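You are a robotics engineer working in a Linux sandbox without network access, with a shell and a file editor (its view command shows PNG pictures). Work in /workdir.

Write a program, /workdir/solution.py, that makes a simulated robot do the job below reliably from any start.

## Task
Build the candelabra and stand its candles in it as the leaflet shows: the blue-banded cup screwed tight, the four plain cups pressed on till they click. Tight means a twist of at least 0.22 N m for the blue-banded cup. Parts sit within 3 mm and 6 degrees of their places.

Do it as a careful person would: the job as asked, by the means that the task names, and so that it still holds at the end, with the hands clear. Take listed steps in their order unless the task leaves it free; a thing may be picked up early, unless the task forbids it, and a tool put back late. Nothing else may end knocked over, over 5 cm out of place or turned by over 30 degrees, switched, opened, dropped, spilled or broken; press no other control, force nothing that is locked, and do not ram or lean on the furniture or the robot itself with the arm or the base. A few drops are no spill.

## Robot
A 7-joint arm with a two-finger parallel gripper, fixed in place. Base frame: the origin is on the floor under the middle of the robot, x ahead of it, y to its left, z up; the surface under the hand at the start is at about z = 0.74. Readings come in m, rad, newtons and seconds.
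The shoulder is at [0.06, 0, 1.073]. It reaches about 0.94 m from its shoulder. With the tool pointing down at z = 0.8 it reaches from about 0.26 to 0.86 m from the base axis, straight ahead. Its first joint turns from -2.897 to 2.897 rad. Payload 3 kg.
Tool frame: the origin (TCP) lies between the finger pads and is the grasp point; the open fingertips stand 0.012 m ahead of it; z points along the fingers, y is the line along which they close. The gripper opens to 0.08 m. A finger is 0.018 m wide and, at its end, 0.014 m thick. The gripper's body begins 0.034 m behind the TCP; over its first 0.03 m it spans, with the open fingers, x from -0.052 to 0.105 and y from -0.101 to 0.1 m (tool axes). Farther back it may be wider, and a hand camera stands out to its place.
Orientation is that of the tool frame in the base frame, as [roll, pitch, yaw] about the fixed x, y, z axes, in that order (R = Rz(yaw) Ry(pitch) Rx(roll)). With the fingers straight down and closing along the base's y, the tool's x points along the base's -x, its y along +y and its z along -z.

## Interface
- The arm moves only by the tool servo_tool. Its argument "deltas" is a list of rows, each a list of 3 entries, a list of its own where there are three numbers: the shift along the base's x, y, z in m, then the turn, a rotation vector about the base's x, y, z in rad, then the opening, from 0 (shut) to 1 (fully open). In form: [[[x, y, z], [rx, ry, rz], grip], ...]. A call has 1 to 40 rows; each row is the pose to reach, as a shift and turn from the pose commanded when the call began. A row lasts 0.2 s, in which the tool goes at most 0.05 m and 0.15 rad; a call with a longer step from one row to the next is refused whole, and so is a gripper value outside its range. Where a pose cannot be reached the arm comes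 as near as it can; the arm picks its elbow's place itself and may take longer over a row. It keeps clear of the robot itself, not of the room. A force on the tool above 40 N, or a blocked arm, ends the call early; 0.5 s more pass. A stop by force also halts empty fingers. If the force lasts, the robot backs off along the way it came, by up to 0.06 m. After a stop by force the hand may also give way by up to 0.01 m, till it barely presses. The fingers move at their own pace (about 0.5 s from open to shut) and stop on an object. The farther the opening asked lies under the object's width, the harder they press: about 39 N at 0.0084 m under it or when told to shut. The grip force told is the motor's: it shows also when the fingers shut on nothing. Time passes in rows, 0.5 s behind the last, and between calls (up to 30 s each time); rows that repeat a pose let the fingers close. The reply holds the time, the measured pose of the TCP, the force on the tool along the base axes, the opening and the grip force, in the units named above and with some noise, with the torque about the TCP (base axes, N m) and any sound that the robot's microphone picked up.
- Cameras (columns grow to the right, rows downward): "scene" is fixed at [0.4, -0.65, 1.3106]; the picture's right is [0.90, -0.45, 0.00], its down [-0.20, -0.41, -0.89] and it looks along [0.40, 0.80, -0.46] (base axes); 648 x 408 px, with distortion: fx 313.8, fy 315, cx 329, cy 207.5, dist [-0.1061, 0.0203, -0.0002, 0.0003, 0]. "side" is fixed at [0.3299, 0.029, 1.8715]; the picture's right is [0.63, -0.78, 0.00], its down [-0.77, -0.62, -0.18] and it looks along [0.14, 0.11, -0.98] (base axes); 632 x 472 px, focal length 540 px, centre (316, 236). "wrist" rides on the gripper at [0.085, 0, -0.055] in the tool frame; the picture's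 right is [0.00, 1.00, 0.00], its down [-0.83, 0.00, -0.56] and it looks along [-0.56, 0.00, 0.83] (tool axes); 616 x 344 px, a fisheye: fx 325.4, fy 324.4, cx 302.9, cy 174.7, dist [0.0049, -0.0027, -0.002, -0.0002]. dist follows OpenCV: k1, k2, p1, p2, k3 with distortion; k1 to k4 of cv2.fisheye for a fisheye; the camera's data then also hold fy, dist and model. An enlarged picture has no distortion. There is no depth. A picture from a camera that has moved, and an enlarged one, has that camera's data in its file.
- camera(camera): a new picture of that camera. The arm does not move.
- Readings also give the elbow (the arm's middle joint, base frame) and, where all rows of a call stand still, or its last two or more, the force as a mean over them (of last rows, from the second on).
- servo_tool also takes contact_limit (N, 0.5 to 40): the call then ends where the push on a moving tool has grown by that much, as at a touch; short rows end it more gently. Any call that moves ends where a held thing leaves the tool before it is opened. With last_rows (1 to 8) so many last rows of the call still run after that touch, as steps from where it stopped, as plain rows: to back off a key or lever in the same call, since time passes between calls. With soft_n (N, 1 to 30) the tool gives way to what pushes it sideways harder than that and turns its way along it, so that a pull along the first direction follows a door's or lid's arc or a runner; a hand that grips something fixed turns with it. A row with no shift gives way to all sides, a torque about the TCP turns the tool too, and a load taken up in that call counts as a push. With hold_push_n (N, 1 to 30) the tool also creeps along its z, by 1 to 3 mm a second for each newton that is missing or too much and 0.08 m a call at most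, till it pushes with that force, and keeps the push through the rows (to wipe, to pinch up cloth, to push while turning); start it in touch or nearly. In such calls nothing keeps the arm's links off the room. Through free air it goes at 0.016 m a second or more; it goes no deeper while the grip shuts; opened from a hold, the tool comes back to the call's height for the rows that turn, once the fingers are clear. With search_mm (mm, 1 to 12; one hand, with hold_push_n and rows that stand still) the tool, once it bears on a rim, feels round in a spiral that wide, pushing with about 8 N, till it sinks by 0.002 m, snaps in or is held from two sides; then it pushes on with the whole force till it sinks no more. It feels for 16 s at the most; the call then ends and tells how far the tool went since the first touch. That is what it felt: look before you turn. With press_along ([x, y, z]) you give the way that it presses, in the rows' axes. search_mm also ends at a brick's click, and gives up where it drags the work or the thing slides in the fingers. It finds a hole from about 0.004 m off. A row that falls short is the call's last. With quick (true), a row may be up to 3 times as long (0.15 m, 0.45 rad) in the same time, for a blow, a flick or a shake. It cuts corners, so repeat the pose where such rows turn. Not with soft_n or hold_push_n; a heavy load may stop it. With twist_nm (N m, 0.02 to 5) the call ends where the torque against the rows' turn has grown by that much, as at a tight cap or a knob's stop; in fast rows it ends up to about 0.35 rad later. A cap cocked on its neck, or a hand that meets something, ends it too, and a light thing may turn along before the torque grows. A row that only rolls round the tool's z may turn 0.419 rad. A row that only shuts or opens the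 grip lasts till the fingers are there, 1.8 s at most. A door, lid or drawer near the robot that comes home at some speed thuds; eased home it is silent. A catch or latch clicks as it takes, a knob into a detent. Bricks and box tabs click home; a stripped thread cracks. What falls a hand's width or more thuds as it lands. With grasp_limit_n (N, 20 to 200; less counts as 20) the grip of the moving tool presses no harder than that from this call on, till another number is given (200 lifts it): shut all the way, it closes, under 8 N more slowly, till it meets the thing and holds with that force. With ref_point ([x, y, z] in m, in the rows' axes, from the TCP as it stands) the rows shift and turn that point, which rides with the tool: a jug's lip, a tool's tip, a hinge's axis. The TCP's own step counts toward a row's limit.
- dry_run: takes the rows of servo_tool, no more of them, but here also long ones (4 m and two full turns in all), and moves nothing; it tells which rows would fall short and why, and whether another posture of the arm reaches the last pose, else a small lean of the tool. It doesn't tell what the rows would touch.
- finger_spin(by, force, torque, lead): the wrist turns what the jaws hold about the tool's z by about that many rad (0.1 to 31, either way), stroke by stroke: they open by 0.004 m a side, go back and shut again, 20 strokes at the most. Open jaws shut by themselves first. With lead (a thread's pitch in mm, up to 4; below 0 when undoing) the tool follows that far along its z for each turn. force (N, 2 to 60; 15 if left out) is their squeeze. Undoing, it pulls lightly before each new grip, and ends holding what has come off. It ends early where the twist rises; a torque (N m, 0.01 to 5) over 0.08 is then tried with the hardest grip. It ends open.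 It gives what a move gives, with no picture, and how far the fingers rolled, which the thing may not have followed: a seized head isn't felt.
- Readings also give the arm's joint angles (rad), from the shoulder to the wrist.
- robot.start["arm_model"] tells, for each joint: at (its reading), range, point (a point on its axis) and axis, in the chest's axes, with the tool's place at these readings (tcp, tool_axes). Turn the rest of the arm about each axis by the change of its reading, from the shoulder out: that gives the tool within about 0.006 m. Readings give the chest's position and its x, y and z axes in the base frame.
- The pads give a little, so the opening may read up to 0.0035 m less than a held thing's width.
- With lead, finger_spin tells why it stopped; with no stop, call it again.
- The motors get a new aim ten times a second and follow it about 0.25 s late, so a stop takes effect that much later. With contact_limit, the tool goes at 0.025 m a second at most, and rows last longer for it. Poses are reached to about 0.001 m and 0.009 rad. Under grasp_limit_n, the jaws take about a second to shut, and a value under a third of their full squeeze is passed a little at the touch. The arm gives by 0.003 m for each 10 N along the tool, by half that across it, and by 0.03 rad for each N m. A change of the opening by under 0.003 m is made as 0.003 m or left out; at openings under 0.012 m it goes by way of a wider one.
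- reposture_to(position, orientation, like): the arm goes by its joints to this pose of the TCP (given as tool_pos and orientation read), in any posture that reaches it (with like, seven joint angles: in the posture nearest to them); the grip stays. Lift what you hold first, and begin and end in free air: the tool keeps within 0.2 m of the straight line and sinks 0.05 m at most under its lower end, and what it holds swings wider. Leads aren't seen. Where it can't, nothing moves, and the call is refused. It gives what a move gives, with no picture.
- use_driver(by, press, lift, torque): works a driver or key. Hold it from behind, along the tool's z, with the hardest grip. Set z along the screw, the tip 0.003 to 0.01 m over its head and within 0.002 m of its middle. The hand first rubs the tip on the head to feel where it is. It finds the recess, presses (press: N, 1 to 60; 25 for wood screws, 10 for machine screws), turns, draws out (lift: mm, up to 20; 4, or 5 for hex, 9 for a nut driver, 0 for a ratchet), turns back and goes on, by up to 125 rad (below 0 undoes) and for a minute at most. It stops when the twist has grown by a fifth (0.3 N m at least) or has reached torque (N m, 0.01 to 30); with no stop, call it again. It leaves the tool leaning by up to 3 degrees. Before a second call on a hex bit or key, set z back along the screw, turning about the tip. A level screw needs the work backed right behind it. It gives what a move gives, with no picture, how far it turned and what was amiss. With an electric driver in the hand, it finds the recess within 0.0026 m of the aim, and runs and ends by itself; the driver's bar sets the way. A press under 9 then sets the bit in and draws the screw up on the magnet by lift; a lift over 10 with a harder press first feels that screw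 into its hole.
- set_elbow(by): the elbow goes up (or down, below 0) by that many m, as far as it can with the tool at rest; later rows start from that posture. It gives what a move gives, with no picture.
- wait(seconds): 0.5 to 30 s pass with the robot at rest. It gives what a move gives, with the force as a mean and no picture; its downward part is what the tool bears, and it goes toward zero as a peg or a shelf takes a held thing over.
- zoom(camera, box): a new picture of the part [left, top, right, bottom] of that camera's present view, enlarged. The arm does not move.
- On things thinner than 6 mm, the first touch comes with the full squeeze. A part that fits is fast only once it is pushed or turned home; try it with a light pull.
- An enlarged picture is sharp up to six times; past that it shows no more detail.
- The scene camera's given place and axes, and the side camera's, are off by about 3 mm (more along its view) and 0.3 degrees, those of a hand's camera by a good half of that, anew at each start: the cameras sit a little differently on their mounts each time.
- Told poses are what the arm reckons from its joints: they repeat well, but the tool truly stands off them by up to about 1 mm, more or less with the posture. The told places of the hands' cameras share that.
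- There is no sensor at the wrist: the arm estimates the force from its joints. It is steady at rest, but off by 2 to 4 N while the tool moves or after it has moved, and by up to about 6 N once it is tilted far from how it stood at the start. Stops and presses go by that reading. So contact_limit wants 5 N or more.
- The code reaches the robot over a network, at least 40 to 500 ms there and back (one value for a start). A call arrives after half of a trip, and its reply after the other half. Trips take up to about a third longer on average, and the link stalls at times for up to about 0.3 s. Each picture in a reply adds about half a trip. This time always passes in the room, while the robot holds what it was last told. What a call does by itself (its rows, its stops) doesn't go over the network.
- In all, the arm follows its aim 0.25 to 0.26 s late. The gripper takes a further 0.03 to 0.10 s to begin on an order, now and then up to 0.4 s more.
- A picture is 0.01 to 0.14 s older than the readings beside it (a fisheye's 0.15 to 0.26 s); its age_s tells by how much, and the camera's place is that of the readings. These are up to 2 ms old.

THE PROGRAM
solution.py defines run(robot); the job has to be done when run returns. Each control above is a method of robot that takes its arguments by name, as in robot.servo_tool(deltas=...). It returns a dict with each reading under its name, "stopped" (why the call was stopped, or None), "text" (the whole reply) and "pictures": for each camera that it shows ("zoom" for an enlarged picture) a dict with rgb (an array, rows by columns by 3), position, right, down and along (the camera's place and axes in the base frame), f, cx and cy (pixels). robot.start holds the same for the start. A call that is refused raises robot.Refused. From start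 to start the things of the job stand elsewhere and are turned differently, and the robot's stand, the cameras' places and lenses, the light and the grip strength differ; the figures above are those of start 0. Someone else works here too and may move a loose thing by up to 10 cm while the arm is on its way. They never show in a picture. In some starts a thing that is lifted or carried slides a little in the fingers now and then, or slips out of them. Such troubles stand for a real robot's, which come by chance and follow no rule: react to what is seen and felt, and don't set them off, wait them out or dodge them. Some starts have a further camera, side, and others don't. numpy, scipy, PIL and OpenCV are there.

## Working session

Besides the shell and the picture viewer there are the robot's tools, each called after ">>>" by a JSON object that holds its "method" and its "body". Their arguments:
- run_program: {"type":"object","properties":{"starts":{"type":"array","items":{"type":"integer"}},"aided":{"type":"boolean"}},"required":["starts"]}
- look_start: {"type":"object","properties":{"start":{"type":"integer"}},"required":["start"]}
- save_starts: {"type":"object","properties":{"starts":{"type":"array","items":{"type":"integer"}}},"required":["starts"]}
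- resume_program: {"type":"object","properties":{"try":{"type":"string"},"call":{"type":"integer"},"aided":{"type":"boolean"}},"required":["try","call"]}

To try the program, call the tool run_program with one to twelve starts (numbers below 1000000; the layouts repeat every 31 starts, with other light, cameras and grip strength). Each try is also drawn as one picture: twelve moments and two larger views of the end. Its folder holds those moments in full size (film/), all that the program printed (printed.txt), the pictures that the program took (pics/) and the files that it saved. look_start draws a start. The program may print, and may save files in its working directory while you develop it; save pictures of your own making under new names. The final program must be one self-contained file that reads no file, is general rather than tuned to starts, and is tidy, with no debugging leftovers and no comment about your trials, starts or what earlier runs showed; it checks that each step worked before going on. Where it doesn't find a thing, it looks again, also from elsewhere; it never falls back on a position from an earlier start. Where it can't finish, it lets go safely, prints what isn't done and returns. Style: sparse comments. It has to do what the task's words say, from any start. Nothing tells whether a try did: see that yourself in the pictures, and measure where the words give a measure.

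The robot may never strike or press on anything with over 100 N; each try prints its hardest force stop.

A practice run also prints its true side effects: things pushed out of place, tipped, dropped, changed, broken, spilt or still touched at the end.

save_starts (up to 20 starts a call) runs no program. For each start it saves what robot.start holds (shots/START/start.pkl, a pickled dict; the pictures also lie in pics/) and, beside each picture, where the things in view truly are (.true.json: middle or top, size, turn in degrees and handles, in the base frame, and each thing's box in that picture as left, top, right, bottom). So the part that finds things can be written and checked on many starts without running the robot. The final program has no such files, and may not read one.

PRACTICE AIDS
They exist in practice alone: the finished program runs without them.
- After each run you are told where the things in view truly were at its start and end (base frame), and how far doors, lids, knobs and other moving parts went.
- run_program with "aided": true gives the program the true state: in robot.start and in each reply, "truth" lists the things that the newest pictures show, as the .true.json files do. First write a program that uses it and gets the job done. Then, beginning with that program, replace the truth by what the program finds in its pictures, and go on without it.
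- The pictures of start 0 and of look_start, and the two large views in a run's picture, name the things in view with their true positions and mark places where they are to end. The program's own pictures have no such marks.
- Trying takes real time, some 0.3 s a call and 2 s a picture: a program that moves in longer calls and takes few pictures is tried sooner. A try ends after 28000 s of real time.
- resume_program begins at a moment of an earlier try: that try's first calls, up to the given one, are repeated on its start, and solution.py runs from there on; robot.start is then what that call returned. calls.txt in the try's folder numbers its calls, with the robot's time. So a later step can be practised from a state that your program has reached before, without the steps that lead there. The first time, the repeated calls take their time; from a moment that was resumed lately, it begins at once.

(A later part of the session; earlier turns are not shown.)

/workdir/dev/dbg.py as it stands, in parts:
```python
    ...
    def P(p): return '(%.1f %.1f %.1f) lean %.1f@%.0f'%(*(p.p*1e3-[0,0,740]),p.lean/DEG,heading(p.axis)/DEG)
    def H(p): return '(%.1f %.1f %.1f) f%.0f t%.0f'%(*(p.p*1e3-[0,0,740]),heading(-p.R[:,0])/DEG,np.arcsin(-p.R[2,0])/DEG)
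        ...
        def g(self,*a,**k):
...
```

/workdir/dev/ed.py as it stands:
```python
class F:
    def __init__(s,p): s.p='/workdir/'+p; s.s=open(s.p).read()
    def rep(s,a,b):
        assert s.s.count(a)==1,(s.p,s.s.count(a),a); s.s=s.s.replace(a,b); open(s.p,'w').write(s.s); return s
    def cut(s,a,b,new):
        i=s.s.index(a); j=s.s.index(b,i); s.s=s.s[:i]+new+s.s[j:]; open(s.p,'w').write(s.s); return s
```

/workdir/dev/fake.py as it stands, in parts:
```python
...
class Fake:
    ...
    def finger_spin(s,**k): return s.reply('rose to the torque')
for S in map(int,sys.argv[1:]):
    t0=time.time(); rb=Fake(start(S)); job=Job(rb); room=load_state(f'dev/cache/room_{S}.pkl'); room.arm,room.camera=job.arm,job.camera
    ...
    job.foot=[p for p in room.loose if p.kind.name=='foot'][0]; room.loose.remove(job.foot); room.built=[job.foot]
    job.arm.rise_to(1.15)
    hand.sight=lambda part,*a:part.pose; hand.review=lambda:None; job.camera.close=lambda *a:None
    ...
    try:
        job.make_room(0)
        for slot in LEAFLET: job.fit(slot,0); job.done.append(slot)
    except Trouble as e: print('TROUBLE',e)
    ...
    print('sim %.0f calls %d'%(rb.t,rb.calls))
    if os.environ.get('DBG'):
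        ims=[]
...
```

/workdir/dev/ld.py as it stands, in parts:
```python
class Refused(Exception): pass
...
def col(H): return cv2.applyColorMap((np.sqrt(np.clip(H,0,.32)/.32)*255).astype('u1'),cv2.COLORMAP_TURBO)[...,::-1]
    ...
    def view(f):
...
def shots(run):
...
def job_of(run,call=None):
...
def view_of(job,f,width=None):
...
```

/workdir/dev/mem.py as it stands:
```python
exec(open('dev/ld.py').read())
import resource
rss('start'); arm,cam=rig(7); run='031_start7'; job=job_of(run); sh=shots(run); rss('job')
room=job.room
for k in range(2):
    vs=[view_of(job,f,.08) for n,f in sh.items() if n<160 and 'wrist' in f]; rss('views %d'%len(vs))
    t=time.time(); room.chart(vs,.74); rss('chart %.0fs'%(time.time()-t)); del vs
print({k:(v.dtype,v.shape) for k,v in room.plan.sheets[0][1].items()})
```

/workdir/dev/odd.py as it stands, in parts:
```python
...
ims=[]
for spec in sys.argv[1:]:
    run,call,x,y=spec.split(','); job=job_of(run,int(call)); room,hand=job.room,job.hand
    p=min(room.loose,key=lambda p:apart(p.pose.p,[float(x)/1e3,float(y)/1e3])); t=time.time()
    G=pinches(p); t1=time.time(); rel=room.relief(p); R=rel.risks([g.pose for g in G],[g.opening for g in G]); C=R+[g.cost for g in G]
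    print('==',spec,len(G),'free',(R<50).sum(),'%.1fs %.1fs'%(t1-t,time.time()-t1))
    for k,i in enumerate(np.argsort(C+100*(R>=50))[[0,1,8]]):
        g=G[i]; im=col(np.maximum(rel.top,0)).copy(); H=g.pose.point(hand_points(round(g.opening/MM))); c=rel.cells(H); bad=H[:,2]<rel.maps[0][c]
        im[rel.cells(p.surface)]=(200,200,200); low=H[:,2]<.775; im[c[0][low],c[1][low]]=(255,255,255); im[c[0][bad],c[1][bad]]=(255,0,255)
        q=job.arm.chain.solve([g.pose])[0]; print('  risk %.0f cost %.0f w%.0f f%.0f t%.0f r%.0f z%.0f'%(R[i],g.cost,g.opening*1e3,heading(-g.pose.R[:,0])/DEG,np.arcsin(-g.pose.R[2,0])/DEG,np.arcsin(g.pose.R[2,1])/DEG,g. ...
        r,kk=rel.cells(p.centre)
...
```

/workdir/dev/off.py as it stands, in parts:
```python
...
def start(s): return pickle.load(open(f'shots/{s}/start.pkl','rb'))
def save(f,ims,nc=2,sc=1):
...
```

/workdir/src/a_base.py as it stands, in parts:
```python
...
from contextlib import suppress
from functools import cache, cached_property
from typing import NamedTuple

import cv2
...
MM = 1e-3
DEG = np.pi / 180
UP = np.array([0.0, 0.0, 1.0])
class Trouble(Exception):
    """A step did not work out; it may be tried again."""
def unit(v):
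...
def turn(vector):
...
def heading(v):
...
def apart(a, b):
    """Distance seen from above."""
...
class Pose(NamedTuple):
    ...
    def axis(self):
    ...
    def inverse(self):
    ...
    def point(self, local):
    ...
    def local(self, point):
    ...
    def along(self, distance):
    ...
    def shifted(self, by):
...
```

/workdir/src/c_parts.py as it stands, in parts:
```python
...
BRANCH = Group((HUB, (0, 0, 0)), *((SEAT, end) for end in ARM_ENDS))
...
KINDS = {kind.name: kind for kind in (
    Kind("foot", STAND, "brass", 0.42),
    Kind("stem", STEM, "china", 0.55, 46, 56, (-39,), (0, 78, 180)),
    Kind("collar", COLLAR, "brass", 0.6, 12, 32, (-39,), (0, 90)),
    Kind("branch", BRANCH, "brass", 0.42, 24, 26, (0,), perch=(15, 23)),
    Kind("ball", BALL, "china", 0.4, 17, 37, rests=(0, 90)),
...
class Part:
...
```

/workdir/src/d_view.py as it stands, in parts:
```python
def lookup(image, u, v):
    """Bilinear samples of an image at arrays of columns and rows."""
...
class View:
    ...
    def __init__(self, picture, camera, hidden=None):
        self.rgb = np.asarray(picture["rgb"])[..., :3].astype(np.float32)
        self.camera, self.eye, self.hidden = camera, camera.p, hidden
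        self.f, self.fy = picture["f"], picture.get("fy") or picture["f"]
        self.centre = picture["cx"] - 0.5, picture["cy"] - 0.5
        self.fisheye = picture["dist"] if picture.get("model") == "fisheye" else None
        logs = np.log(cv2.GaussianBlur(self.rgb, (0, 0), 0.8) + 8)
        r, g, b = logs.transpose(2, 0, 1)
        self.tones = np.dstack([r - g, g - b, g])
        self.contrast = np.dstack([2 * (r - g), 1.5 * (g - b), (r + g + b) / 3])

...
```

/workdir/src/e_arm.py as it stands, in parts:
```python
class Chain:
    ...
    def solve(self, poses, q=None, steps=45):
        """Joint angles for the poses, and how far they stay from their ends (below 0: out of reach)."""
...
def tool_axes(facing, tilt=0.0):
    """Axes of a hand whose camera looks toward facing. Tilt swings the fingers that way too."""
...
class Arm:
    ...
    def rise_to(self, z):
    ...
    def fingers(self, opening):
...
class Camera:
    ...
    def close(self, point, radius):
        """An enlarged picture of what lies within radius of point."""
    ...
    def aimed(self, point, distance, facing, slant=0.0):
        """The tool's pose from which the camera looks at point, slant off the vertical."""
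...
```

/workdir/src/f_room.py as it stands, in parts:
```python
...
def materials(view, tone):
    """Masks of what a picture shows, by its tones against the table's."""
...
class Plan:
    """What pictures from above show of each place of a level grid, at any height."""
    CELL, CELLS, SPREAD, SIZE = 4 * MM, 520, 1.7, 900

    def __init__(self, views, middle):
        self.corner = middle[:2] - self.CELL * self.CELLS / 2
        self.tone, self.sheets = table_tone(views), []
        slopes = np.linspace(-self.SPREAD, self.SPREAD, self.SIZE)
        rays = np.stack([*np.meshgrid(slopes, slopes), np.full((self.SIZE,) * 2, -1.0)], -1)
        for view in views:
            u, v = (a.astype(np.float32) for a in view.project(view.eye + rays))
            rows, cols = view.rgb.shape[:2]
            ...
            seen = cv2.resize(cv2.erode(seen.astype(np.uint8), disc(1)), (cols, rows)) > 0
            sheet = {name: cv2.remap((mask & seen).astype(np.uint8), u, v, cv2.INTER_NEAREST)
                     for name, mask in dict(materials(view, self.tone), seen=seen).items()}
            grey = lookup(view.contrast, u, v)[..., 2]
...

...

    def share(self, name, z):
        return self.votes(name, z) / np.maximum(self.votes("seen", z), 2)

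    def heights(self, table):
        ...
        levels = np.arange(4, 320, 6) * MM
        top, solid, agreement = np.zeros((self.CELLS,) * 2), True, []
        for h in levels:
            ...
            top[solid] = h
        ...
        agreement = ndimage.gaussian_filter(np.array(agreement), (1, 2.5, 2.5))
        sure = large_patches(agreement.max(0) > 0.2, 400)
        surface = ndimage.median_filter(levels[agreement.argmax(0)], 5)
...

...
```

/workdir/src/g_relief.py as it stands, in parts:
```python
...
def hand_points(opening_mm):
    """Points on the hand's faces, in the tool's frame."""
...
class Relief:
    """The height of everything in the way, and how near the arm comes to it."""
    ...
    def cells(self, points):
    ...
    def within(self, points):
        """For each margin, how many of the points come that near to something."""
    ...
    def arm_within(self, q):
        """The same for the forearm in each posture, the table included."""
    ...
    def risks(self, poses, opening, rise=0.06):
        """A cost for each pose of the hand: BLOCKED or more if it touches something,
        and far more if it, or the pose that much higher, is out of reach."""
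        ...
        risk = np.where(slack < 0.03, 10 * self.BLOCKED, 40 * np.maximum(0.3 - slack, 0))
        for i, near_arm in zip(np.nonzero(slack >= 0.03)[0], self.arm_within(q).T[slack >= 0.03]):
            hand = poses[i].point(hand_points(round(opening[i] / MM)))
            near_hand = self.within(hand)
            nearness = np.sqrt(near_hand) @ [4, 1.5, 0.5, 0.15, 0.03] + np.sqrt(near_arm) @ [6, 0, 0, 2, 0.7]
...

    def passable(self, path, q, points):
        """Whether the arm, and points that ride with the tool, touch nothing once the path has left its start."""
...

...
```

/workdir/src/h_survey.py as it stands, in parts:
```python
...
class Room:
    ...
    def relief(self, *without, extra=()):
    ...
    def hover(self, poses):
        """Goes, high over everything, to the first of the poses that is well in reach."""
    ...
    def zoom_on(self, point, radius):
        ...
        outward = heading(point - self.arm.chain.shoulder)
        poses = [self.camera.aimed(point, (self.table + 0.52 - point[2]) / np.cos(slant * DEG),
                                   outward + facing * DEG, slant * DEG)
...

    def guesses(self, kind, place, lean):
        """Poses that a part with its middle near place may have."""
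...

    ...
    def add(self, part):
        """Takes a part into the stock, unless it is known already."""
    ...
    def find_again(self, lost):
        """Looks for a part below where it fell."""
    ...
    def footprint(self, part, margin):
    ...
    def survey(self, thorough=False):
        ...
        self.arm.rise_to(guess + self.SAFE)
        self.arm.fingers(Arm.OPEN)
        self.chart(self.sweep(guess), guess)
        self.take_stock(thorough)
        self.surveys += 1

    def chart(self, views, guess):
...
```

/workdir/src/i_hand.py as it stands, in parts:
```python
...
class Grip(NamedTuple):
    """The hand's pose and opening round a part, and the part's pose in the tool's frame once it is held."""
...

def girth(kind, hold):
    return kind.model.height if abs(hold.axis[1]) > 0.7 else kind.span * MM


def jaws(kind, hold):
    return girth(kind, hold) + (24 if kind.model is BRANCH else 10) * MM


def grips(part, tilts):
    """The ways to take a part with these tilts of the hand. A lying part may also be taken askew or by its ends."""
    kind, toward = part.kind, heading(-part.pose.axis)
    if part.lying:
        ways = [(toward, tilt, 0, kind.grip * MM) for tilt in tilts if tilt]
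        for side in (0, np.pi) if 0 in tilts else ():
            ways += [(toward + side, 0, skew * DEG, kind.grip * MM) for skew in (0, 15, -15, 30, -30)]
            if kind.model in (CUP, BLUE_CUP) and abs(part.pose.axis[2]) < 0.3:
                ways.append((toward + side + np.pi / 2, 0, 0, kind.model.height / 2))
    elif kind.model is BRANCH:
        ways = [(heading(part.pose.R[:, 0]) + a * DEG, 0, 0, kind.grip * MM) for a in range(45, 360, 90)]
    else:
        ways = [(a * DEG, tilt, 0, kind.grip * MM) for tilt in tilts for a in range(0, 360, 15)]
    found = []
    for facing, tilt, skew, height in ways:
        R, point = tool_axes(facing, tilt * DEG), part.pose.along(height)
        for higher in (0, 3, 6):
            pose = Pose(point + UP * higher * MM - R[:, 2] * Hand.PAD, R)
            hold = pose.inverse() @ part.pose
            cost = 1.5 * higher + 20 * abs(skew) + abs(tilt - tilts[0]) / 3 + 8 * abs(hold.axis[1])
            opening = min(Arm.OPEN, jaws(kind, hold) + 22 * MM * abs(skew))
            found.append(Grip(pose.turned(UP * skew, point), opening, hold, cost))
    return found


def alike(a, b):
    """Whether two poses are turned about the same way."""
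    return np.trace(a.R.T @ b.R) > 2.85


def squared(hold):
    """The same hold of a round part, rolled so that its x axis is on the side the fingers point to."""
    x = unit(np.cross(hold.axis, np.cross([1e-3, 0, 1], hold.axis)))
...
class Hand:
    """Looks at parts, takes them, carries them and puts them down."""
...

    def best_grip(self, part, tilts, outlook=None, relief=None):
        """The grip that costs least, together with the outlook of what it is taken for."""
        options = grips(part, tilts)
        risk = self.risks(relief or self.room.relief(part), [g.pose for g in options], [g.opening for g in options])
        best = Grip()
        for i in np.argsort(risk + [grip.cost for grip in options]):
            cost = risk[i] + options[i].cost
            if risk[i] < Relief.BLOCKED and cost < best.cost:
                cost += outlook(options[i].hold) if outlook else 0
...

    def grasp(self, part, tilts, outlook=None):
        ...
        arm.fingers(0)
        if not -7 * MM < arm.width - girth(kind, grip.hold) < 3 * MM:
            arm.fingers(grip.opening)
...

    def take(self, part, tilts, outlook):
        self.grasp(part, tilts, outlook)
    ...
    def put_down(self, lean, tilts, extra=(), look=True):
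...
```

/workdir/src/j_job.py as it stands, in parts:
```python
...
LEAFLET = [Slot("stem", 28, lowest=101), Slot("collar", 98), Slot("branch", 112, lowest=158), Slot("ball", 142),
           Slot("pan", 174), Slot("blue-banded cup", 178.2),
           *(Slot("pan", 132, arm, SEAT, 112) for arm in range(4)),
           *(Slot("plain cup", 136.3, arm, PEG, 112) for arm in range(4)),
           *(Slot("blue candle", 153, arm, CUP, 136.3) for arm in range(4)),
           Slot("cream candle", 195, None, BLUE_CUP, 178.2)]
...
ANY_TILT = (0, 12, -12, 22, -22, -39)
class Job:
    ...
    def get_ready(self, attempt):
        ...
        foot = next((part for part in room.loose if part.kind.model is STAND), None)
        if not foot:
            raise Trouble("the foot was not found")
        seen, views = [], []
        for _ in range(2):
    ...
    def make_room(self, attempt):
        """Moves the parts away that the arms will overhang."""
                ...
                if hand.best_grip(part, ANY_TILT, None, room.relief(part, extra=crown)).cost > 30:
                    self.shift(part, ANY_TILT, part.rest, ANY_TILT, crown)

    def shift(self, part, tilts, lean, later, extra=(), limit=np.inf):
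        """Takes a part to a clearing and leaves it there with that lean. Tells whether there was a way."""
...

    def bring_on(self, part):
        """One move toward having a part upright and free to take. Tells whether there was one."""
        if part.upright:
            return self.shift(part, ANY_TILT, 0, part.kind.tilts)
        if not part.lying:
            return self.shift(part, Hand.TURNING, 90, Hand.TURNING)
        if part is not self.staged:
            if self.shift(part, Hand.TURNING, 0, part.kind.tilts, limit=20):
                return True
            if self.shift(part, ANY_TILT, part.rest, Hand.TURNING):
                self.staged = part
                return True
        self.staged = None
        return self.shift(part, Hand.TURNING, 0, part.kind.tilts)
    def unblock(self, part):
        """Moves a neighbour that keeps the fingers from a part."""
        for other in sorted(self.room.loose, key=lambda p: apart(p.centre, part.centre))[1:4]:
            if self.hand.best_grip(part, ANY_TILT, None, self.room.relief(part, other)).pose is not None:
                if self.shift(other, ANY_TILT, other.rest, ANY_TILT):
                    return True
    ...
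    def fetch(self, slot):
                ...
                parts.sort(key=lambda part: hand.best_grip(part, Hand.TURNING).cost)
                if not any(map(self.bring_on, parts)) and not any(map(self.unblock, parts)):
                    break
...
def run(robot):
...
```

View /workdir/pics/t.png

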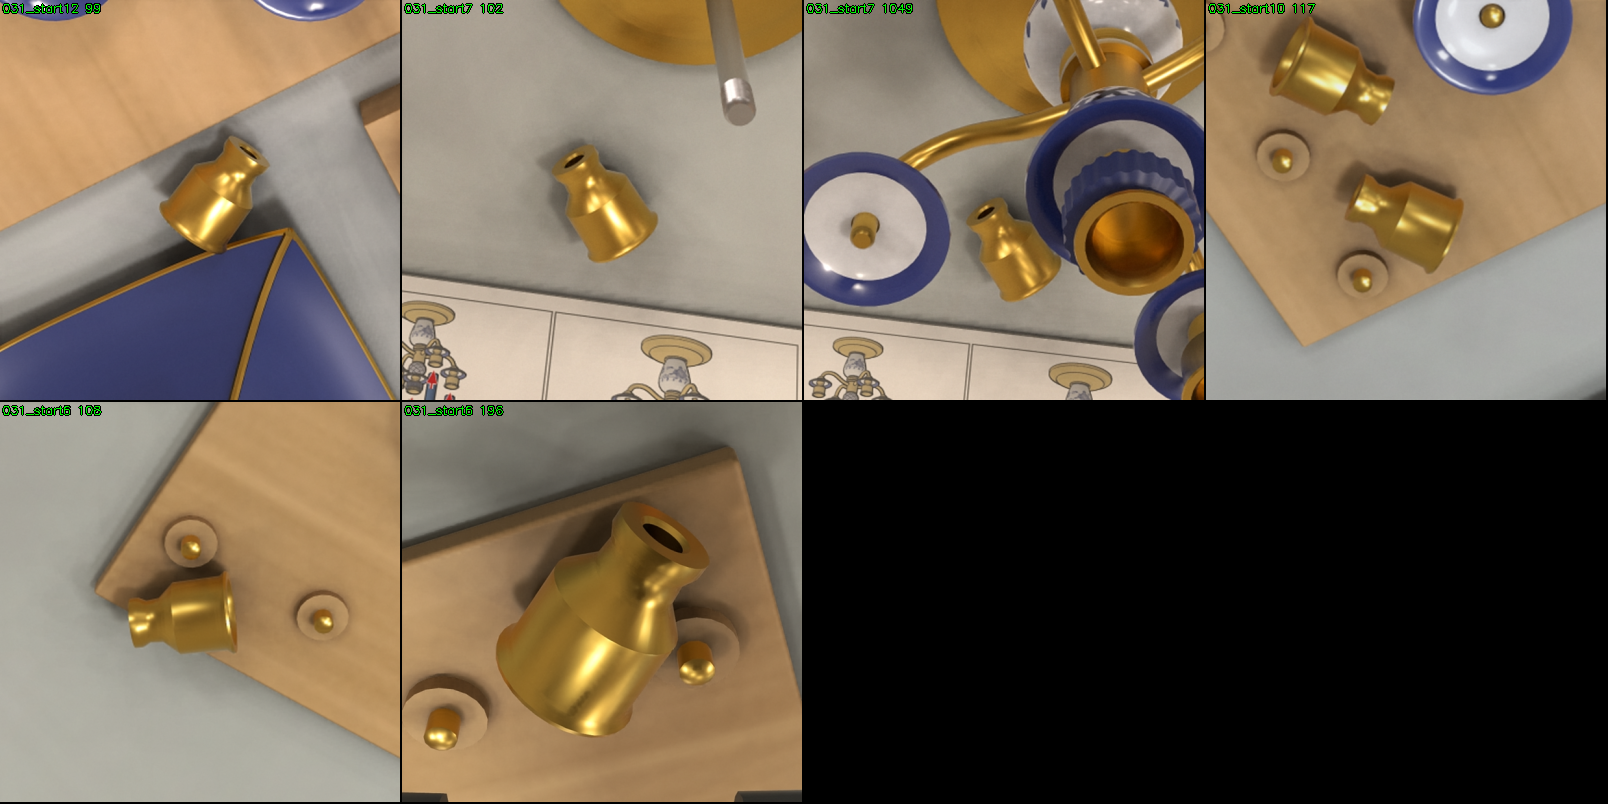

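```bash
cd /workdir && cp -r src /tmp/src_031
cat > /tmp/e.py <<'E'
exec(open('/workdir/dev/ed.py').read())
F('src/a_base.py').rep('from functools import cache, cached_property\n','from functools import cache, cached_property\nfrom itertools import product\n')
F('src/d_view.py').rep('np.asarray(picture["rgb"])[..., :3].astype(np.float32)','np.asarray(picture["rgb"])[..., :3]'
 ).rep('cv2.GaussianBlur(self.rgb, (0, 0), 0.8)','cv2.GaussianBlur(self.rgb.astype(np.float32), (0, 0), 0.8)')
f=F('src/f_room.py')
f.rep('''    CELL, CELLS, SPREAD, SIZE = 4 * MM, 520, 1.7, 900
''','''    CELL, CELLS, SPREAD, SIZE = 4 * MM, 520, 1.7, 900
    BITS = ["seen", "brass", "plain", "table", "wood", "ground"]
''')
f.cut('            sheet = {name:','    def share(','''            masks = dict(materials(view, self.tone), seen=seen)
            bits = np.packbits([masks[name] & seen for name in self.BITS], axis=0, bitorder="little")[0]
            bits, grey = cv2.remap(bits, u, v, cv2.INTER_NEAREST), lookup(view.contrast, u, v)[..., 2]
            grain = cv2.GaussianBlur(grey, (0, 0), 1.5) - cv2.GaussianBlur(grey, (0, 0), 5)
            grain *= (bits > 0) / np.sqrt(cv2.GaussianBlur(grain ** 2, (0, 0), 6) + 1e-3)
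            self.sheets.append((view.eye, dict(bits=bits, grain=np.clip(32 * grain, -127, 127).round().astype(np.int8))))

    def layers(self, name, z):
        for eye, sheet in self.sheets:
            scale = (self.SIZE - 1) / (2 * self.SPREAD * (eye[2] - z))
            mapping = np.c_[np.eye(2) * scale * self.CELL, (self.corner - eye[:2]) * scale + (self.SIZE - 1) / 2]
            yield cv2.warpAffine(sheet[name], mapping, (self.CELLS,) * 2, flags=cv2.WARP_INVERSE_MAP)

    def votes(self, name, z):
        return sum(bits >> self.BITS.index(name) & 1 for bits in self.layers("bits", z))

''')
f.cut('        top, solid, agreement =','        sure = large','''        top, solid = np.zeros((self.CELLS,) * 2), True
        agreement = np.zeros((len(levels), *top.shape), np.float32)
        for i, h in enumerate(levels):
            seen, ground = self.votes("seen", table + h), self.votes("ground", table + h)
            solid = (solid | (h < 35 * MM)) & (seen >= 2) & (ground == 0)
            top[solid] = h
            grains = [grain / np.float32(32) for grain in self.layers("grain", table + h)]
            pairs = np.maximum(seen * (seen - np.float32(1)), 6)
            agreement[i] = (sum(grains) ** 2 - sum(g * g for g in grains)) / pairs * (ground <= seen // 3)
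        ndimage.gaussian_filter(agreement, (1, 2.5, 2.5), output=agreement)
''')
f=F('src/h_survey.py')
f.cut('        poses = [self.camera.aimed(point, (self.table + 0.52','    def guesses','''        for slants in ((28, 15), (38, 46)):
            if self.hover([self.camera.aimed(point, (self.table + 0.52 - point[2]) / np.cos(slant * DEG),
                                             outward + facing * DEG, slant * DEG)
                           for slant in slants for facing in np.roll([20, 90, -50, 150, 190], -self.surveys)]):
                return self.camera.close(point, radius)
        return None

''')
f.rep('''        self.arm.fingers(Arm.OPEN)
        self.chart(''','''        self.arm.fingers(Arm.OPEN)
        if thorough:
            self.sector[0] = -117 * DEG
        self.chart(''')
f=F('src/g_relief.py')
f.cut('        """A cost for each pose of the hand','    def passable','''        """A cost for each pose of the hand: BLOCKED or more if the fingertips may graze something,
        and far more if anything else touches or if the pose, or the one that much higher, is out of reach."""
        opening = np.broadcast_to(opening, len(poses))
        q, slack = self.chain.solve(poses)
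        slack = np.minimum(slack, self.chain.solve([pose.shifted(UP * rise) for pose in poses], q, 16)[1])
        risk = np.where(slack < 0.03, 10 * self.BLOCKED, 40 * np.maximum(0.3 - slack, 0))
        for i in np.nonzero(slack >= 0.03)[0]:
            points = hand_points(round(opening[i] / MM))
            hand = poses[i].point(points)
            near_hand, near_arm = self.within(hand), self.arm_within(forearms[i])
            nearness = np.sqrt(near_hand) @ [4, 1.5, 0.5, 0.15, 0.03] + np.sqrt(near_arm) @ [6, 0, 0, 2, 0.7]
            struck = near_arm[2] or near_hand[0] and self.within(hand[points[:, 2] < -7 * MM])[0]
            risk[i] += self.BLOCKED + nearness if near_hand[0] else 30 * np.tanh(nearness / 30)
            risk[i] += 4 * self.BLOCKED * bool(struck or hand[:, 2].min() < self.table + 1.8 * MM)
        return risk

'''.replace('''        for i in np.nonzero(slack >= 0.03)[0]:
''','''        for i, near_arm in zip(np.nonzero(slack >= 0.03)[0], self.arm_within(q).T[slack >= 0.03]):
''').replace('near_hand, near_arm = self.within(hand), self.arm_within(forearms[i])','near_hand = self.within(hand)'))
f=F('src/i_hand.py')
f.cut('def girth(','def alike(','''def girth(kind, hold):
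    """A part's width between the pads."""
    if abs(hold.axis[1]) < 0.15:
        return kind.span * MM
    x, y, _ = hold.point(kind.model.surface).T
    return np.ptp(y[np.abs(x) < 9 * MM])


def jaws(kind, hold):
    return girth(kind, hold) + (24 if kind.model is BRANCH else 10) * MM


def grips(part, tilts):
    """The ways to take a part squarely, with these tilts of the hand."""
    kind, toward = part.kind, heading(-part.pose.axis)
    if part.lying:
        ways = [(toward, tilt) for tilt in tilts] + [(toward + np.pi, 0)] * (0 in tilts)
    elif kind.model is BRANCH:
        ways = [(heading(part.pose.R[:, 0]) + a * DEG, 0) for a in range(45, 360, 90)]
    else:
        ways = [(a * DEG, tilt) for tilt in tilts for a in range(0, 360, 15)]
    found = []
    for (facing, tilt), higher in product(ways, (0, 3, 6)):
        R = tool_axes(facing, tilt * DEG)
        pose = Pose(part.pose.along(kind.grip * MM) + UP * higher * MM - R[:, 2] * Hand.PAD, R)
        hold = pose.inverse() @ part.pose
        found.append(Grip(pose, jaws(kind, hold), hold, 1.5 * higher + abs(tilt - tilts[0]) / 3))
    return found


def pinches(part):
    """Any grip, however askew, at which the pads meet a part at about opposite points."""
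    surface, found = part.surface[::3], []
    for facing, tilt, share, higher in product(range(0, 360, 15), (0, 15, -15, 30, -30, -45), (0.4, 0.55, 0.7, 0.85),
                                               (0, 3, 6)):
        R = tool_axes(facing * DEG, tilt * DEG)
        pose = Pose(part.pose.along(share * part.kind.model.height) - R[:, 2] * (Hand.PAD + higher * MM), R)
        x, y, z = (points := pose.local(surface)).T
        between = points[(np.abs(x) < 9 * MM) & (z < 9.5 * MM)]
        low, high = between[:, 1].min(initial=0), between[:, 1].max(initial=0)
        opening = 2 * np.abs(y[np.abs(x) < (10 + abs(tilt) / 2) * MM] - (low + high) / 2).max(initial=0) + 8 * MM
        if high - low < 0.7 * part.kind.span * MM or opening > Arm.OPEN or z.min() < -31 * MM:
            continue
        left, right = (between[np.abs(between[:, 1] - end) < 0.6 * MM].mean(0) for end in (low, high))
        skew, pose = np.arccos(unit(right - left)[1]), pose.shifted(R[:, 1] * (low + high) / 2)
        if skew < 28 * DEG:
            lever = np.hypot(*pose.local(part.centre)[::2])
            cost = higher + 20 * skew + 400 * lever + abs(tilt) / 8
            found.append(Grip(pose, opening, pose.inverse() @ part.pose, cost))
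    return found


''')
f.cut('    def best_grip(','        best = Grip()','''    def best_grip(self, part, tilts, outlook=None, relief=None):
        """The grip that costs least, together with the outlook of what it is taken for.
        Without tilts any pinch will do, even one that may graze something."""
        options, limit = (grips(part, tilts), Relief.BLOCKED) if tilts else (pinches(part), 2.5 * Relief.BLOCKED)
        risk = self.risks(relief or self.room.relief(part), [g.pose for g in options], [g.opening for g in options])
''')
f.rep('if risk[i] < Relief.BLOCKED and cost < best.cost:','if risk[i] < limit and cost < best.cost:')
f.rep('''        if not -7 * MM < arm.width - girth(kind, grip.hold) < 3 * MM:''','''        if not (kind.span - (7 if tilts else 14)) * MM < arm.width < girth(kind, grip.hold) + (3 if tilts else 8) * MM:''')
f.rep('    def take(self, part, tilts, outlook):','    def take(self, part, tilts, outlook=None):')
f=F('src/j_job.py')
f.rep('self.shift(part, ANY_TILT, part.rest, ANY_TILT, crown)','self.set_aside(part, ANY_TILT, crown)')
f.rep('''    def bring_on(self, part):''','''    def set_aside(self, part, later, extra=()):
        """Takes a part to a clearing as it is, if need be with a mere pinch. Tells whether there was a way."""
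        hand, room = self.hand, self.room
        square = hand.best_grip(part, ANY_TILT).cost
        if square < 25 or square <= hand.best_grip(part, ()).cost:
            return self.shift(part, ANY_TILT, part.rest, later, extra) and part
        hand.take(part, ())
        hand.put_down(part.rest, later, extra, look=False)
        room.loose.remove(part)
        return room.find_again(part) and room.loose[-1]

    def bring_on(self, part):''')
f.rep('return self.shift(part, ANY_TILT, 0, part.kind.tilts)','return self.set_aside(part, part.kind.tilts)')
f.rep('''            return self.shift(part, Hand.TURNING, 90, Hand.TURNING)
''','''            return self.shift(part, Hand.TURNING, 90, Hand.TURNING) or self.set_aside(part, Hand.TURNING)
''')
f.rep('''            if self.shift(part, ANY_TILT, part.rest, Hand.TURNING):
                self.staged = part
                return True
''','''            self.staged = self.set_aside(part, Hand.TURNING)
            if self.staged:
                return True
''')
f.rep('''        if not foot:
            raise Trouble("the foot was not found")
''','''        if not foot or attempt < 2 and any(map(self.lacking, LEAFLET)):
            raise Trouble("not all parts were found")
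''')
E
python /tmp/e.py && python dev/mem.py
```

```text
start peak 93 now 92
job peak 109 now 109
views 21 peak 234 now 234
chart 4s peak 427 now 281
views 21 peak 427 now 281
chart 4s peak 485 now 376
{'bits': (dtype('uint8'), (900, 900)), 'grain': (dtype('int8'), (900, 900))}
```

```bash
cd /workdir && cat dev/state.py && cat > /tmp/e.py <<'E'
exec(open('/workdir/dev/ed.py').read())
f=F('src/j_job.py')
f.cut('        square = hand.best_grip(part, ANY_TILT).cost','        hand.take(part, ())','''        square = hand.best_grip(part, ANY_TILT).cost
        pinch = hand.best_grip(part, ()).cost if square > 25 else np.inf
        if min(square, pinch) > Relief.BLOCKED and self.unblock(part):
            return self.set_aside(part, later, extra)
        if square <= pinch:
            return self.shift(part, ANY_TILT, part.rest, later, extra) and part
''')
f.rep('if not any(map(self.bring_on, parts)) and not any(map(self.unblock, parts)):','if not any(map(self.bring_on, parts)):')
f.rep('''            if self.hand.best_grip(part, ANY_TILT, None, self.room.relief(part, other)).pose is not None:
''','''            if self.hand.best_grip(part, ANY_TILT, None, self.room.relief(part, other)).cost < Relief.BLOCKED:
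''')
s=open('/workdir/dev/fake.py').read()
a=s.index('for S in map(int'); b=s.index('    job.arm.rise_to(1.15)')
s=s[:a]+'''for spec in sys.argv[1:]:
    t0=time.time(); run,call,count=(spec.split(',')+['0','19'])[:3]; S=int(run.split('start')[1]); old=job_of(run,int(call))
    rb=Fake(start(S)); job=Job(rb); room=old.room; room.arm,room.camera=job.arm,job.camera
    job.room=job.hand.room=room; hand=job.hand; job.foot,job.placed,job.fast=old.foot,old.placed,old.fast
    n=len([1 for sl,p in old.placed.items() if p]); job.done=LEAFLET[:n]; job.placed={sl:p for sl,p in zip(LEAFLET,old.placed.values())}
    for p in room.loose+room.built: p.kind=KINDS[p.kind.name]
    if S==11 and not n: room.loose.append(Part(KINDS['stem'],Pose(np.array([.915,.267,.74])))); room.fixed[room.footprint(room.loose[-1],.012)]=0
    room.find_again=lambda p:room.add(p); job.follow_arms=lambda:None
'''+s[b:]
s=s.replace('''        job.make_room(0)
        for slot in LEAFLET: job.fit''','''        if not n: job.make_room(0)
        for slot in LEAFLET[n:n+int(count)]: job.fit''')
s=s[:s.index("    if os.environ.get('DBG')")]
open('/workdir/dev/fk.py','w').write(s)
E
python /tmp/e.py; ls runs/031_start{10,7,6}/state*| xargs -n1 basename | tr '\n' ' '; (python dev/fk.py 031_start7,0,0 031_start11,0,1 031_start6,0,0 > /tmp/a.txt 2>&1 &  python dev/fk.py 031_start12,541,2 > /tmp/b.txt 2>&1; wait); cat /tmp/a.txt /tmp/b.txt
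```

```text
import pickle as _pk
def _names():
    g={('g',k):v for k,v in globals().items() if isinstance(v,(type,Shape,Group)) and getattr(v,'__module__','')==Pose.__module__}
    g.update({('k',k):v for k,v in KINDS.items()})
    return g
def dump_state(obj,path,robot=None):
    ids={id(v):k for k,v in _names().items()}
    class P(_pk.Pickler):
        def persistent_id(self,o):
            if o is robot and robot is not None: return ('robot','')
            if type(o).__name__=='function' and '<locals>' in o.__qualname__: return ('none','')
            if isinstance(o,list) and o and isinstance(o[0],tuple) and len(o[0])==2 and isinstance(o[0][1],dict) and 'grain' in o[0][1]: return ('none','')
            if isinstance(o,dict) and 'pictures' in o and 'text' in o: return ('none','')
            return ids.get(id(o))
    with open(path,'wb') as f: P(f).dump(obj)
def load_state(path,robot=None):
    g=_names(); g[('robot','')]=robot; g[('none','')]=None
    class U(_pk.Unpickler):
        def persistent_load(self,k): return g[tuple(k)]
    with open(path,'rb') as f: return U(f).load()
state_0179.pkl state_0221.pkl state_0240.pkl state_0259.pkl state_0277.pkl state_0295.pkl state_0313.pkl state_0378.pkl state_0403.pkl state_0439.pkl state_0458.pkl state_0477.pkl state_0516.pkl state_0553.pkl state_0591.pkl state_0179.pkl state_0164.pkl state_0178.pkl state_0198.pkl state_0217.pkl state_0235.pkl state_0256.pkl state_0274.pkl state_0298.pkl state_0319.pkl state_0338.pkl state_0357.pkl state_0377.pkl state_0414.pkl state_0456.pkl state_0509.pkl == start 7
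plain c lean 87 (595,418,16) f29 t-14 c12 -> (486,609,19) f99 t-3 [8s]
plain c lean 87 (412,431,23) f62 t0 c11 -> (736,32,23) f40 t0 [12s]
sim 42 calls 25
== start 11
plain c lean 87 (316,325,17) f105 t-12 c7 -> (430,648,17) f120 t-12 [4s]
TROUBLE the stem cannot be gripped
sim 22 calls 13
== start 6
plain c lean 87 (454,465,18) f63 t0 c0 -> (512,249,18) f19 t0 [4s]
plain c lean 87 (461,599,24) f30 t0 c11 -> (534,183,17) f74 t0 [12s]
sim 38 calls 24
== start 12
plain c lean 82 (96,695,18) f-44 t-45 c105 -> (543,151,25) f5 t-6 [10s]
{repost} plain c lean 87 (537,157,16) f-60 t29 c1 -> (541,149,24) f-59 t-57 [13s]
plain c lean  0 (540,152,25) f-59 t0 c1 -> (477,531,160) f-116 t0 [17s]
blue ca lean  0 (649,283,85) f-59 t0 c0 -> (391,441,230) f-36 t0 [22s]
sim 114 calls 61
```

```bash
cd /workdir && cat > dev/odd.py <<'E'
exec(open('dev/ld.py').read())
ims=[]
for spec in sys.argv[1:]:
    run,call,x,y=spec.split(','); job=job_of(run,int(call)); room,hand=job.room,job.hand
    if run.endswith('t11') and run<'032': room.loose.append(Part(KINDS['stem'],Pose(np.array([.915,.267,.74])))); room.fixed[room.footprint(room.loose[-1],.012)]=0
    p=min(room.loose,key=lambda p:apart(p.pose.p,[float(x)/1e3,float(y)/1e3])); t=time.time()
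    G=pinches(p)+grips(p,ANY_TILT); t1=time.time(); rel=room.relief(p); R=rel.risks([g.pose for g in G],[g.opening for g in G]); C=R+[g.cost for g in G]
    print('==',spec,len(G),'free',(R<50).sum(),'%.1fs %.1fs'%(t1-t,time.time()-t1))
    for k,i in enumerate(np.argsort(C)[:8]):
        g=G[i]; im=col(np.maximum(rel.top,0)).copy(); H=g.pose.point(hand_points(round(g.opening/MM))); c=rel.cells(H); bad=H[:,2]<rel.maps[0][c]
        im[rel.cells(p.surface)]=(200,200,200); low=H[:,2]<.775; im[c[0][low],c[1][low]]=(255,255,255); im[c[0][bad],c[1][bad]]=(255,0,255)
        q,sl=job.arm.chain.solve([g.pose]); print('  risk %.0f cost %.0f w%.0f f%.0f t%.0f z%.0f'%(R[i],g.cost,g.opening*1e3,heading(-g.pose.R[:,0])/DEG,np.arcsin(-g.pose.R[2,0])/DEG,g.pose.p[2]*1e3-740),'hand',rel.within(H),'arm',rel.arm_within(q)[:,0],q[0],sl)
        r,kk=rel.cells(p.centre); n=int(os.environ.get('N',50))
        if k<4: ims.append(cv2.resize(im[r-n:r+n,kk-n:kk+n][::-1],(300,300),interpolation=0))
save('pics/t.png',ims,4)
E
N=70 python dev/odd.py 031_start12,541,84,682 031_start11,0,915,267
```

```text
== 031_start12,541,84,682 1732 free 0 0.2s 1.9s
  risk 88 cost 17 w53 f-45 t-45 z19 hand [ 13  74 183 456 995] arm [0 0 0 0 0] [1.36 0.86 0.13 1.7  1.45 0.52 0.91] [0.64]
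  risk 93 cost 13 w53 f135 t15 z22 hand [  26   68  158  412 1327] arm [0 0 0 0 0] [ 1.47  0.86  0.05  1.67  0.36  0.47 -1.17] [0.53]
  risk 98 cost 9 w53 f135 t15 z19 hand [  32   84  180  483 1440] arm [0 0 0 0 0] [ 1.47  0.87  0.05  1.66  0.36  0.47 -1.16] [0.53]
  risk 95 cost 13 w53 f135 t15 z22 hand [  25   84  189  458 1431] arm [0 0 0 0 0] [ 1.47  0.86  0.05  1.66  0.36  0.48 -1.16] [0.53]
  risk 96 cost 13 w53 f-45 t-15 z22 hand [  26   66  177  470 1506] arm [0 0 0 0 0] [ 1.71  0.88 -0.22  1.64  0.71  0.56  1.78] [0.29]
  risk 101 cost 9 w53 f-45 t-15 z19 hand [  32   83  205  550 1622] arm [0 0 0 0 0] [ 1.71  0.89 -0.22  1.63  0.71  0.56  1.78] [0.29]
  risk 94 cost 16 w54 f-45 t-30 z22 hand [  29   72  151  357 1056] arm [0 0 0 0 0] [1.42 0.86 0.11 1.69 0.92 0.39 1.44] [0.58]
  risk 102 cost 9 w53 f135 t15 z20 hand [  37  103  220  540 1539] arm [0 0 0 0 0] [ 1.47  0.87  0.05  1.65  0.36  0.47 -1.16] [0.53]
== 031_start11,0,915,267 1752 free 0 0.3s 1.1s
  risk 355 cost 20 w64 f-150 t-45 z64 hand [103 172 220 296 504] arm [  2   9  18  37 103] [ 0.08  1.44  0.44  0.8  -0.3   0.21 -3.42] [0.15]
  risk 352 cost 25 w64 f-150 t-45 z66 hand [109 162 219 289 497] arm [ 2  5 15 32 91] [ 0.07  1.42  0.44  0.84 -0.32  0.2  -3.4 ] [0.19]
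  risk 365 cost 17 w64 f-150 t-45 z62 hand [111 168 222 296 521] arm [  6  12  24  42 117] [ 0.1   1.46  0.43  0.76 -0.27  0.23 -3.44] [0.11]
  risk 372 cost 20 w64 f-150 t-45 z55 hand [122 177 230 302 530] arm [  8  17  34  60 135] [ 0.08  1.45  0.44  0.8  -0.3   0.2  -3.42] [0.15]
  risk 379 cost 16 w64 f-150 t-45 z53 hand [121 189 237 309 543] arm [ 12  23  41  67 149] [ 0.1   1.47  0.44  0.75 -0.28  0.22 -3.44] [0.1]
  risk 384 cost 12 w64 f-150 t-45 z51 hand [123 183 240 312 557] arm [ 14  24  46  72 160] [ 0.11  1.5   0.43  0.7  -0.25  0.24 -3.46] [0.05]
  risk 389 cost 16 w64 f-150 t-45 z45 hand [135 192 245 317 578] arm [ 17  30  50  81 181] [ 0.09  1.49  0.44  0.75 -0.28  0.21 -3.44] [0.1]
  risk 395 cost 12 w64 f-150 t-45 z43 hand [139 200 255 326 600] arm [ 19  34  56  89 189] [ 0.11  1.52  0.43  0.69 -0.25  0.23 -3.47] [0.04]
```

View /workdir/pics/t.png

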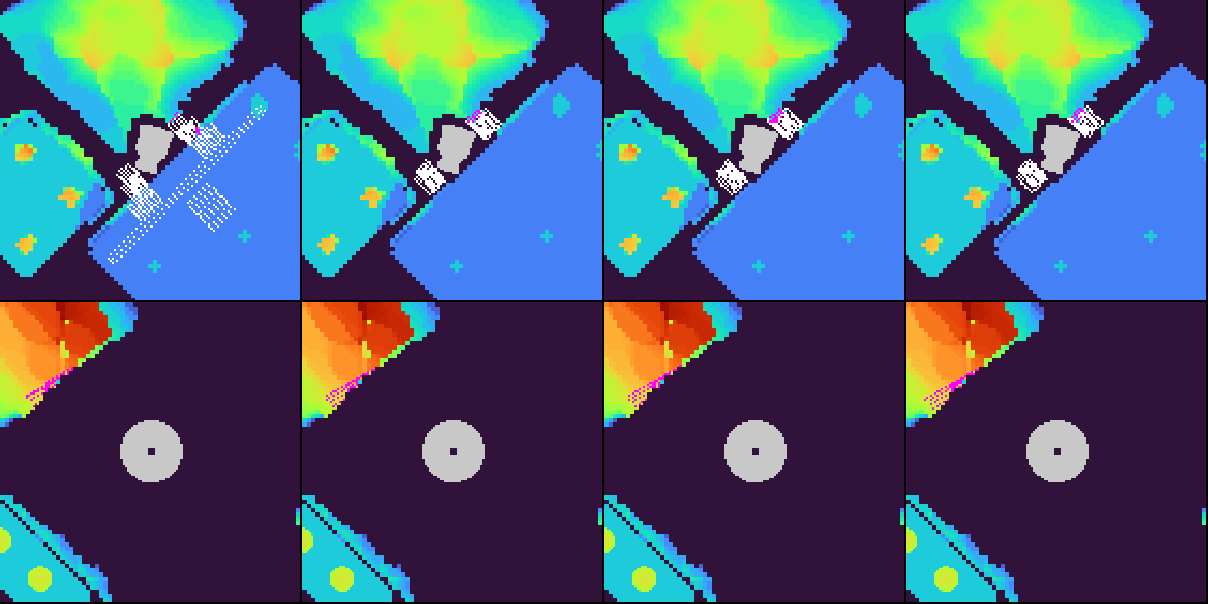

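```bash
cd /workdir && cat > dev/t14.py <<'E'
exec(open('dev/ld.py').read())
job=job_of('031_start11'); room,hand=job.room,job.hand; ch=job.arm.chain
print(ch.low,ch.high)
p=Part(KINDS['stem'],Pose(np.array([.915,.267,.74]))); room.loose.append(p); room.fixed[room.footprint(p,.012)]=0
rel=room.relief(p); P=[];K=[]
for hd in range(-20,100,8):
  for t in (22,30,38,46,54,62,70):
    for spin in range(-180,180,15):
        R=tool_axes((hd+180)*DEG,-t*DEG)@turn([0,0,spin*DEG])
        P.append(Pose(p.pose.along(.05)-R[:,2]*.003,R)); K.append((hd,t,spin))
R=rel.risks(P,.066); print((R<50).sum())
for i in np.argsort(R)[:25]:
    q,sl=ch.solve([P[i]]); print(K[i],'%.0f'%R[i],rel.within(P[i].point(hand_points(66))),rel.arm_within(q)[:,0],q[0],sl)
im=col(np.maximum(rel.top,0)).copy(); r,k=rel.cells(p.centre); ims=[cv2.resize(im[r-150:r+150,k-220:k+80][::-1],None,fx=2,fy=2,interpolation=0)]
sh=shots('031_start11')
for n,f in sh.items():
    if n<90 and 'wrist' in f:
        v=view_of(job,f,.08)
        if apart(v.eye,[.75,.15])<.1: ims.append(v.rgb.astype('u1'))
save('pics/t.png',ims[:2],2)
E
python dev/t14.py
```

```text
[-2.   -1.73 -2.86  0.65 -2.86 -0.58 -3.65] [2.   1.73 2.86 2.9  2.86 3.12 2.08]
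0
(28, 46, 120) 235 [  0   0   0  11 283] [  7  20  37  63 136] [ 0.23  1.45  0.19  0.73  0.2   0.19 -1.54] [0.08]
(36, 46, 30) 236 [  0   1  32 100 353] [ 5 11 19 31 81] [ 0.16  1.48  0.36  0.69  0.17  0.27 -3.33] [0.04]
(28, 46, 45) 236 [  0   0   7  48 397] [  8  18  36  62 134] [ 0.24  1.45  0.17  0.73  0.22  0.19 -2.86] [0.08]
(28, 46, -60) 236 [  0   3  34 143 654] [  6  19  36  62 134] [0.23 1.45 0.18 0.73 0.2  0.19 1.6 ] [0.08]
(20, 46, 45) 237 [  0   0   6  57 448] [ 14  31  53  89 198] [ 0.29  1.45  0.04  0.74  0.07  0.15 -2.49] [0.09]
(28, 46, 60) 237 [  0   4  26 107 342] [  8  18  36  62 134] [ 0.24  1.45  0.17  0.72  0.22  0.19 -2.6 ] [0.07]
(20, 46, 105) 237 [  0   0   0  21 222] [ 17  33  58  91 198] [ 0.28  1.45  0.05  0.74  0.04  0.15 -1.43] [0.09]
(36, 54, 30) 237 [  0   4  34 118 478] [ 16  29  50  87 176] [ 0.03  1.55  0.65  0.75 -0.06  0.1  -3.4 ] [0.1]
(20, 46, 60) 237 [  0   2  23 103 347] [ 14  31  53  89 198] [ 0.29  1.45  0.04  0.74  0.07  0.15 -2.23] [0.09]
(28, 54, 120) 237 [  0   2  23  85 441] [ 20  38  61 104 213] [ 0.17  1.5   0.38  0.75  0.16  0.01 -1.68] [0.1]
(12, 46, 90) 237 [  0   0   0  36 218] [ 19  34  59 109 244] [ 0.34  1.45 -0.1   0.74 -0.1   0.16 -1.32] [0.09]
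(20, 46, 75) 237 [  0   8  34  94 318] [ 16  31  54  89 198] [ 0.29  1.45  0.05  0.74  0.06  0.15 -1.97] [0.09]
(36, 54, -45) 237 [  0  20  67 206 739] [  7  15  22  47 104] [0.15 1.49 0.44 0.72 0.48 0.13 1.27] [0.07]
(20, 46, 120) 237 [  0   6  31 102 417] [ 17  33  59  93 198] [ 0.28  1.45  0.06  0.74  0.04  0.15 -1.17] [0.09]
(12, 46, 105) 237 [  0   0   3  73 335] [ 18  34  56 113 246] [ 0.34  1.45 -0.1   0.74 -0.11  0.16 -1.05] [0.09]
(28, 54, 45) 237 [  0   5  44 131 535] [ 16  36  51  96 202] [ 0.18  1.5   0.36  0.74  0.24  0.02 -3.05] [0.09]
(12, 46, 45) 237 [  0   0   6  82 532] [ 20  33  60 110 247] [ 0.34  1.45 -0.11  0.74 -0.09  0.16 -2.11] [0.09]
(12, 46, 75) 238 [  0   1  13  64 301] [ 20  34  61 109 249] [ 0.34  1.45 -0.1   0.74 -0.09  0.16 -1.58] [0.09]
(12, 46, 60) 238 [  0   2  19  85 362] [ 20  33  60 110 247] [ 0.34  1.45 -0.11  0.74 -0.09  0.16 -1.85] [0.09]
(28, 54, -60) 238 [  0  31 128 304 914] [ 17  40  58 108 211] [0.17 1.5  0.38 0.75 0.18 0.01 1.45] [0.1]
(20, 54, 105) 238 [  0   7  25  73 306] [ 26  50  86 151 309] [ 0.26  1.5   0.11  0.74  0.02 -0.03 -1.46] [0.09]
(20, 54, 120) 238 [  0   7  44 159 549] [ 27  48  84 154 311] [ 0.26  1.5   0.11  0.74  0.01 -0.03 -1.19] [0.09]
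(12, 54, 105) 238 [  0   0  12  89 436] [ 39  72 108 189 379] [ 0.37  1.5  -0.21  0.74 -0.1  -0.02 -0.96] [0.09]
(4, 54, 90) 238 [  0   0  14  60 470] [ 54  81 118 194 385] [ 0.45  1.5  -0.42  0.74 -0.29  0.05 -0.75] [0.09]
(4, 46, 90) 238 [  0   0   0  30 387] [ 17  36  59 117 245] [ 0.38  1.46 -0.21  0.71 -0.26  0.22 -0.97] [0.06]
```

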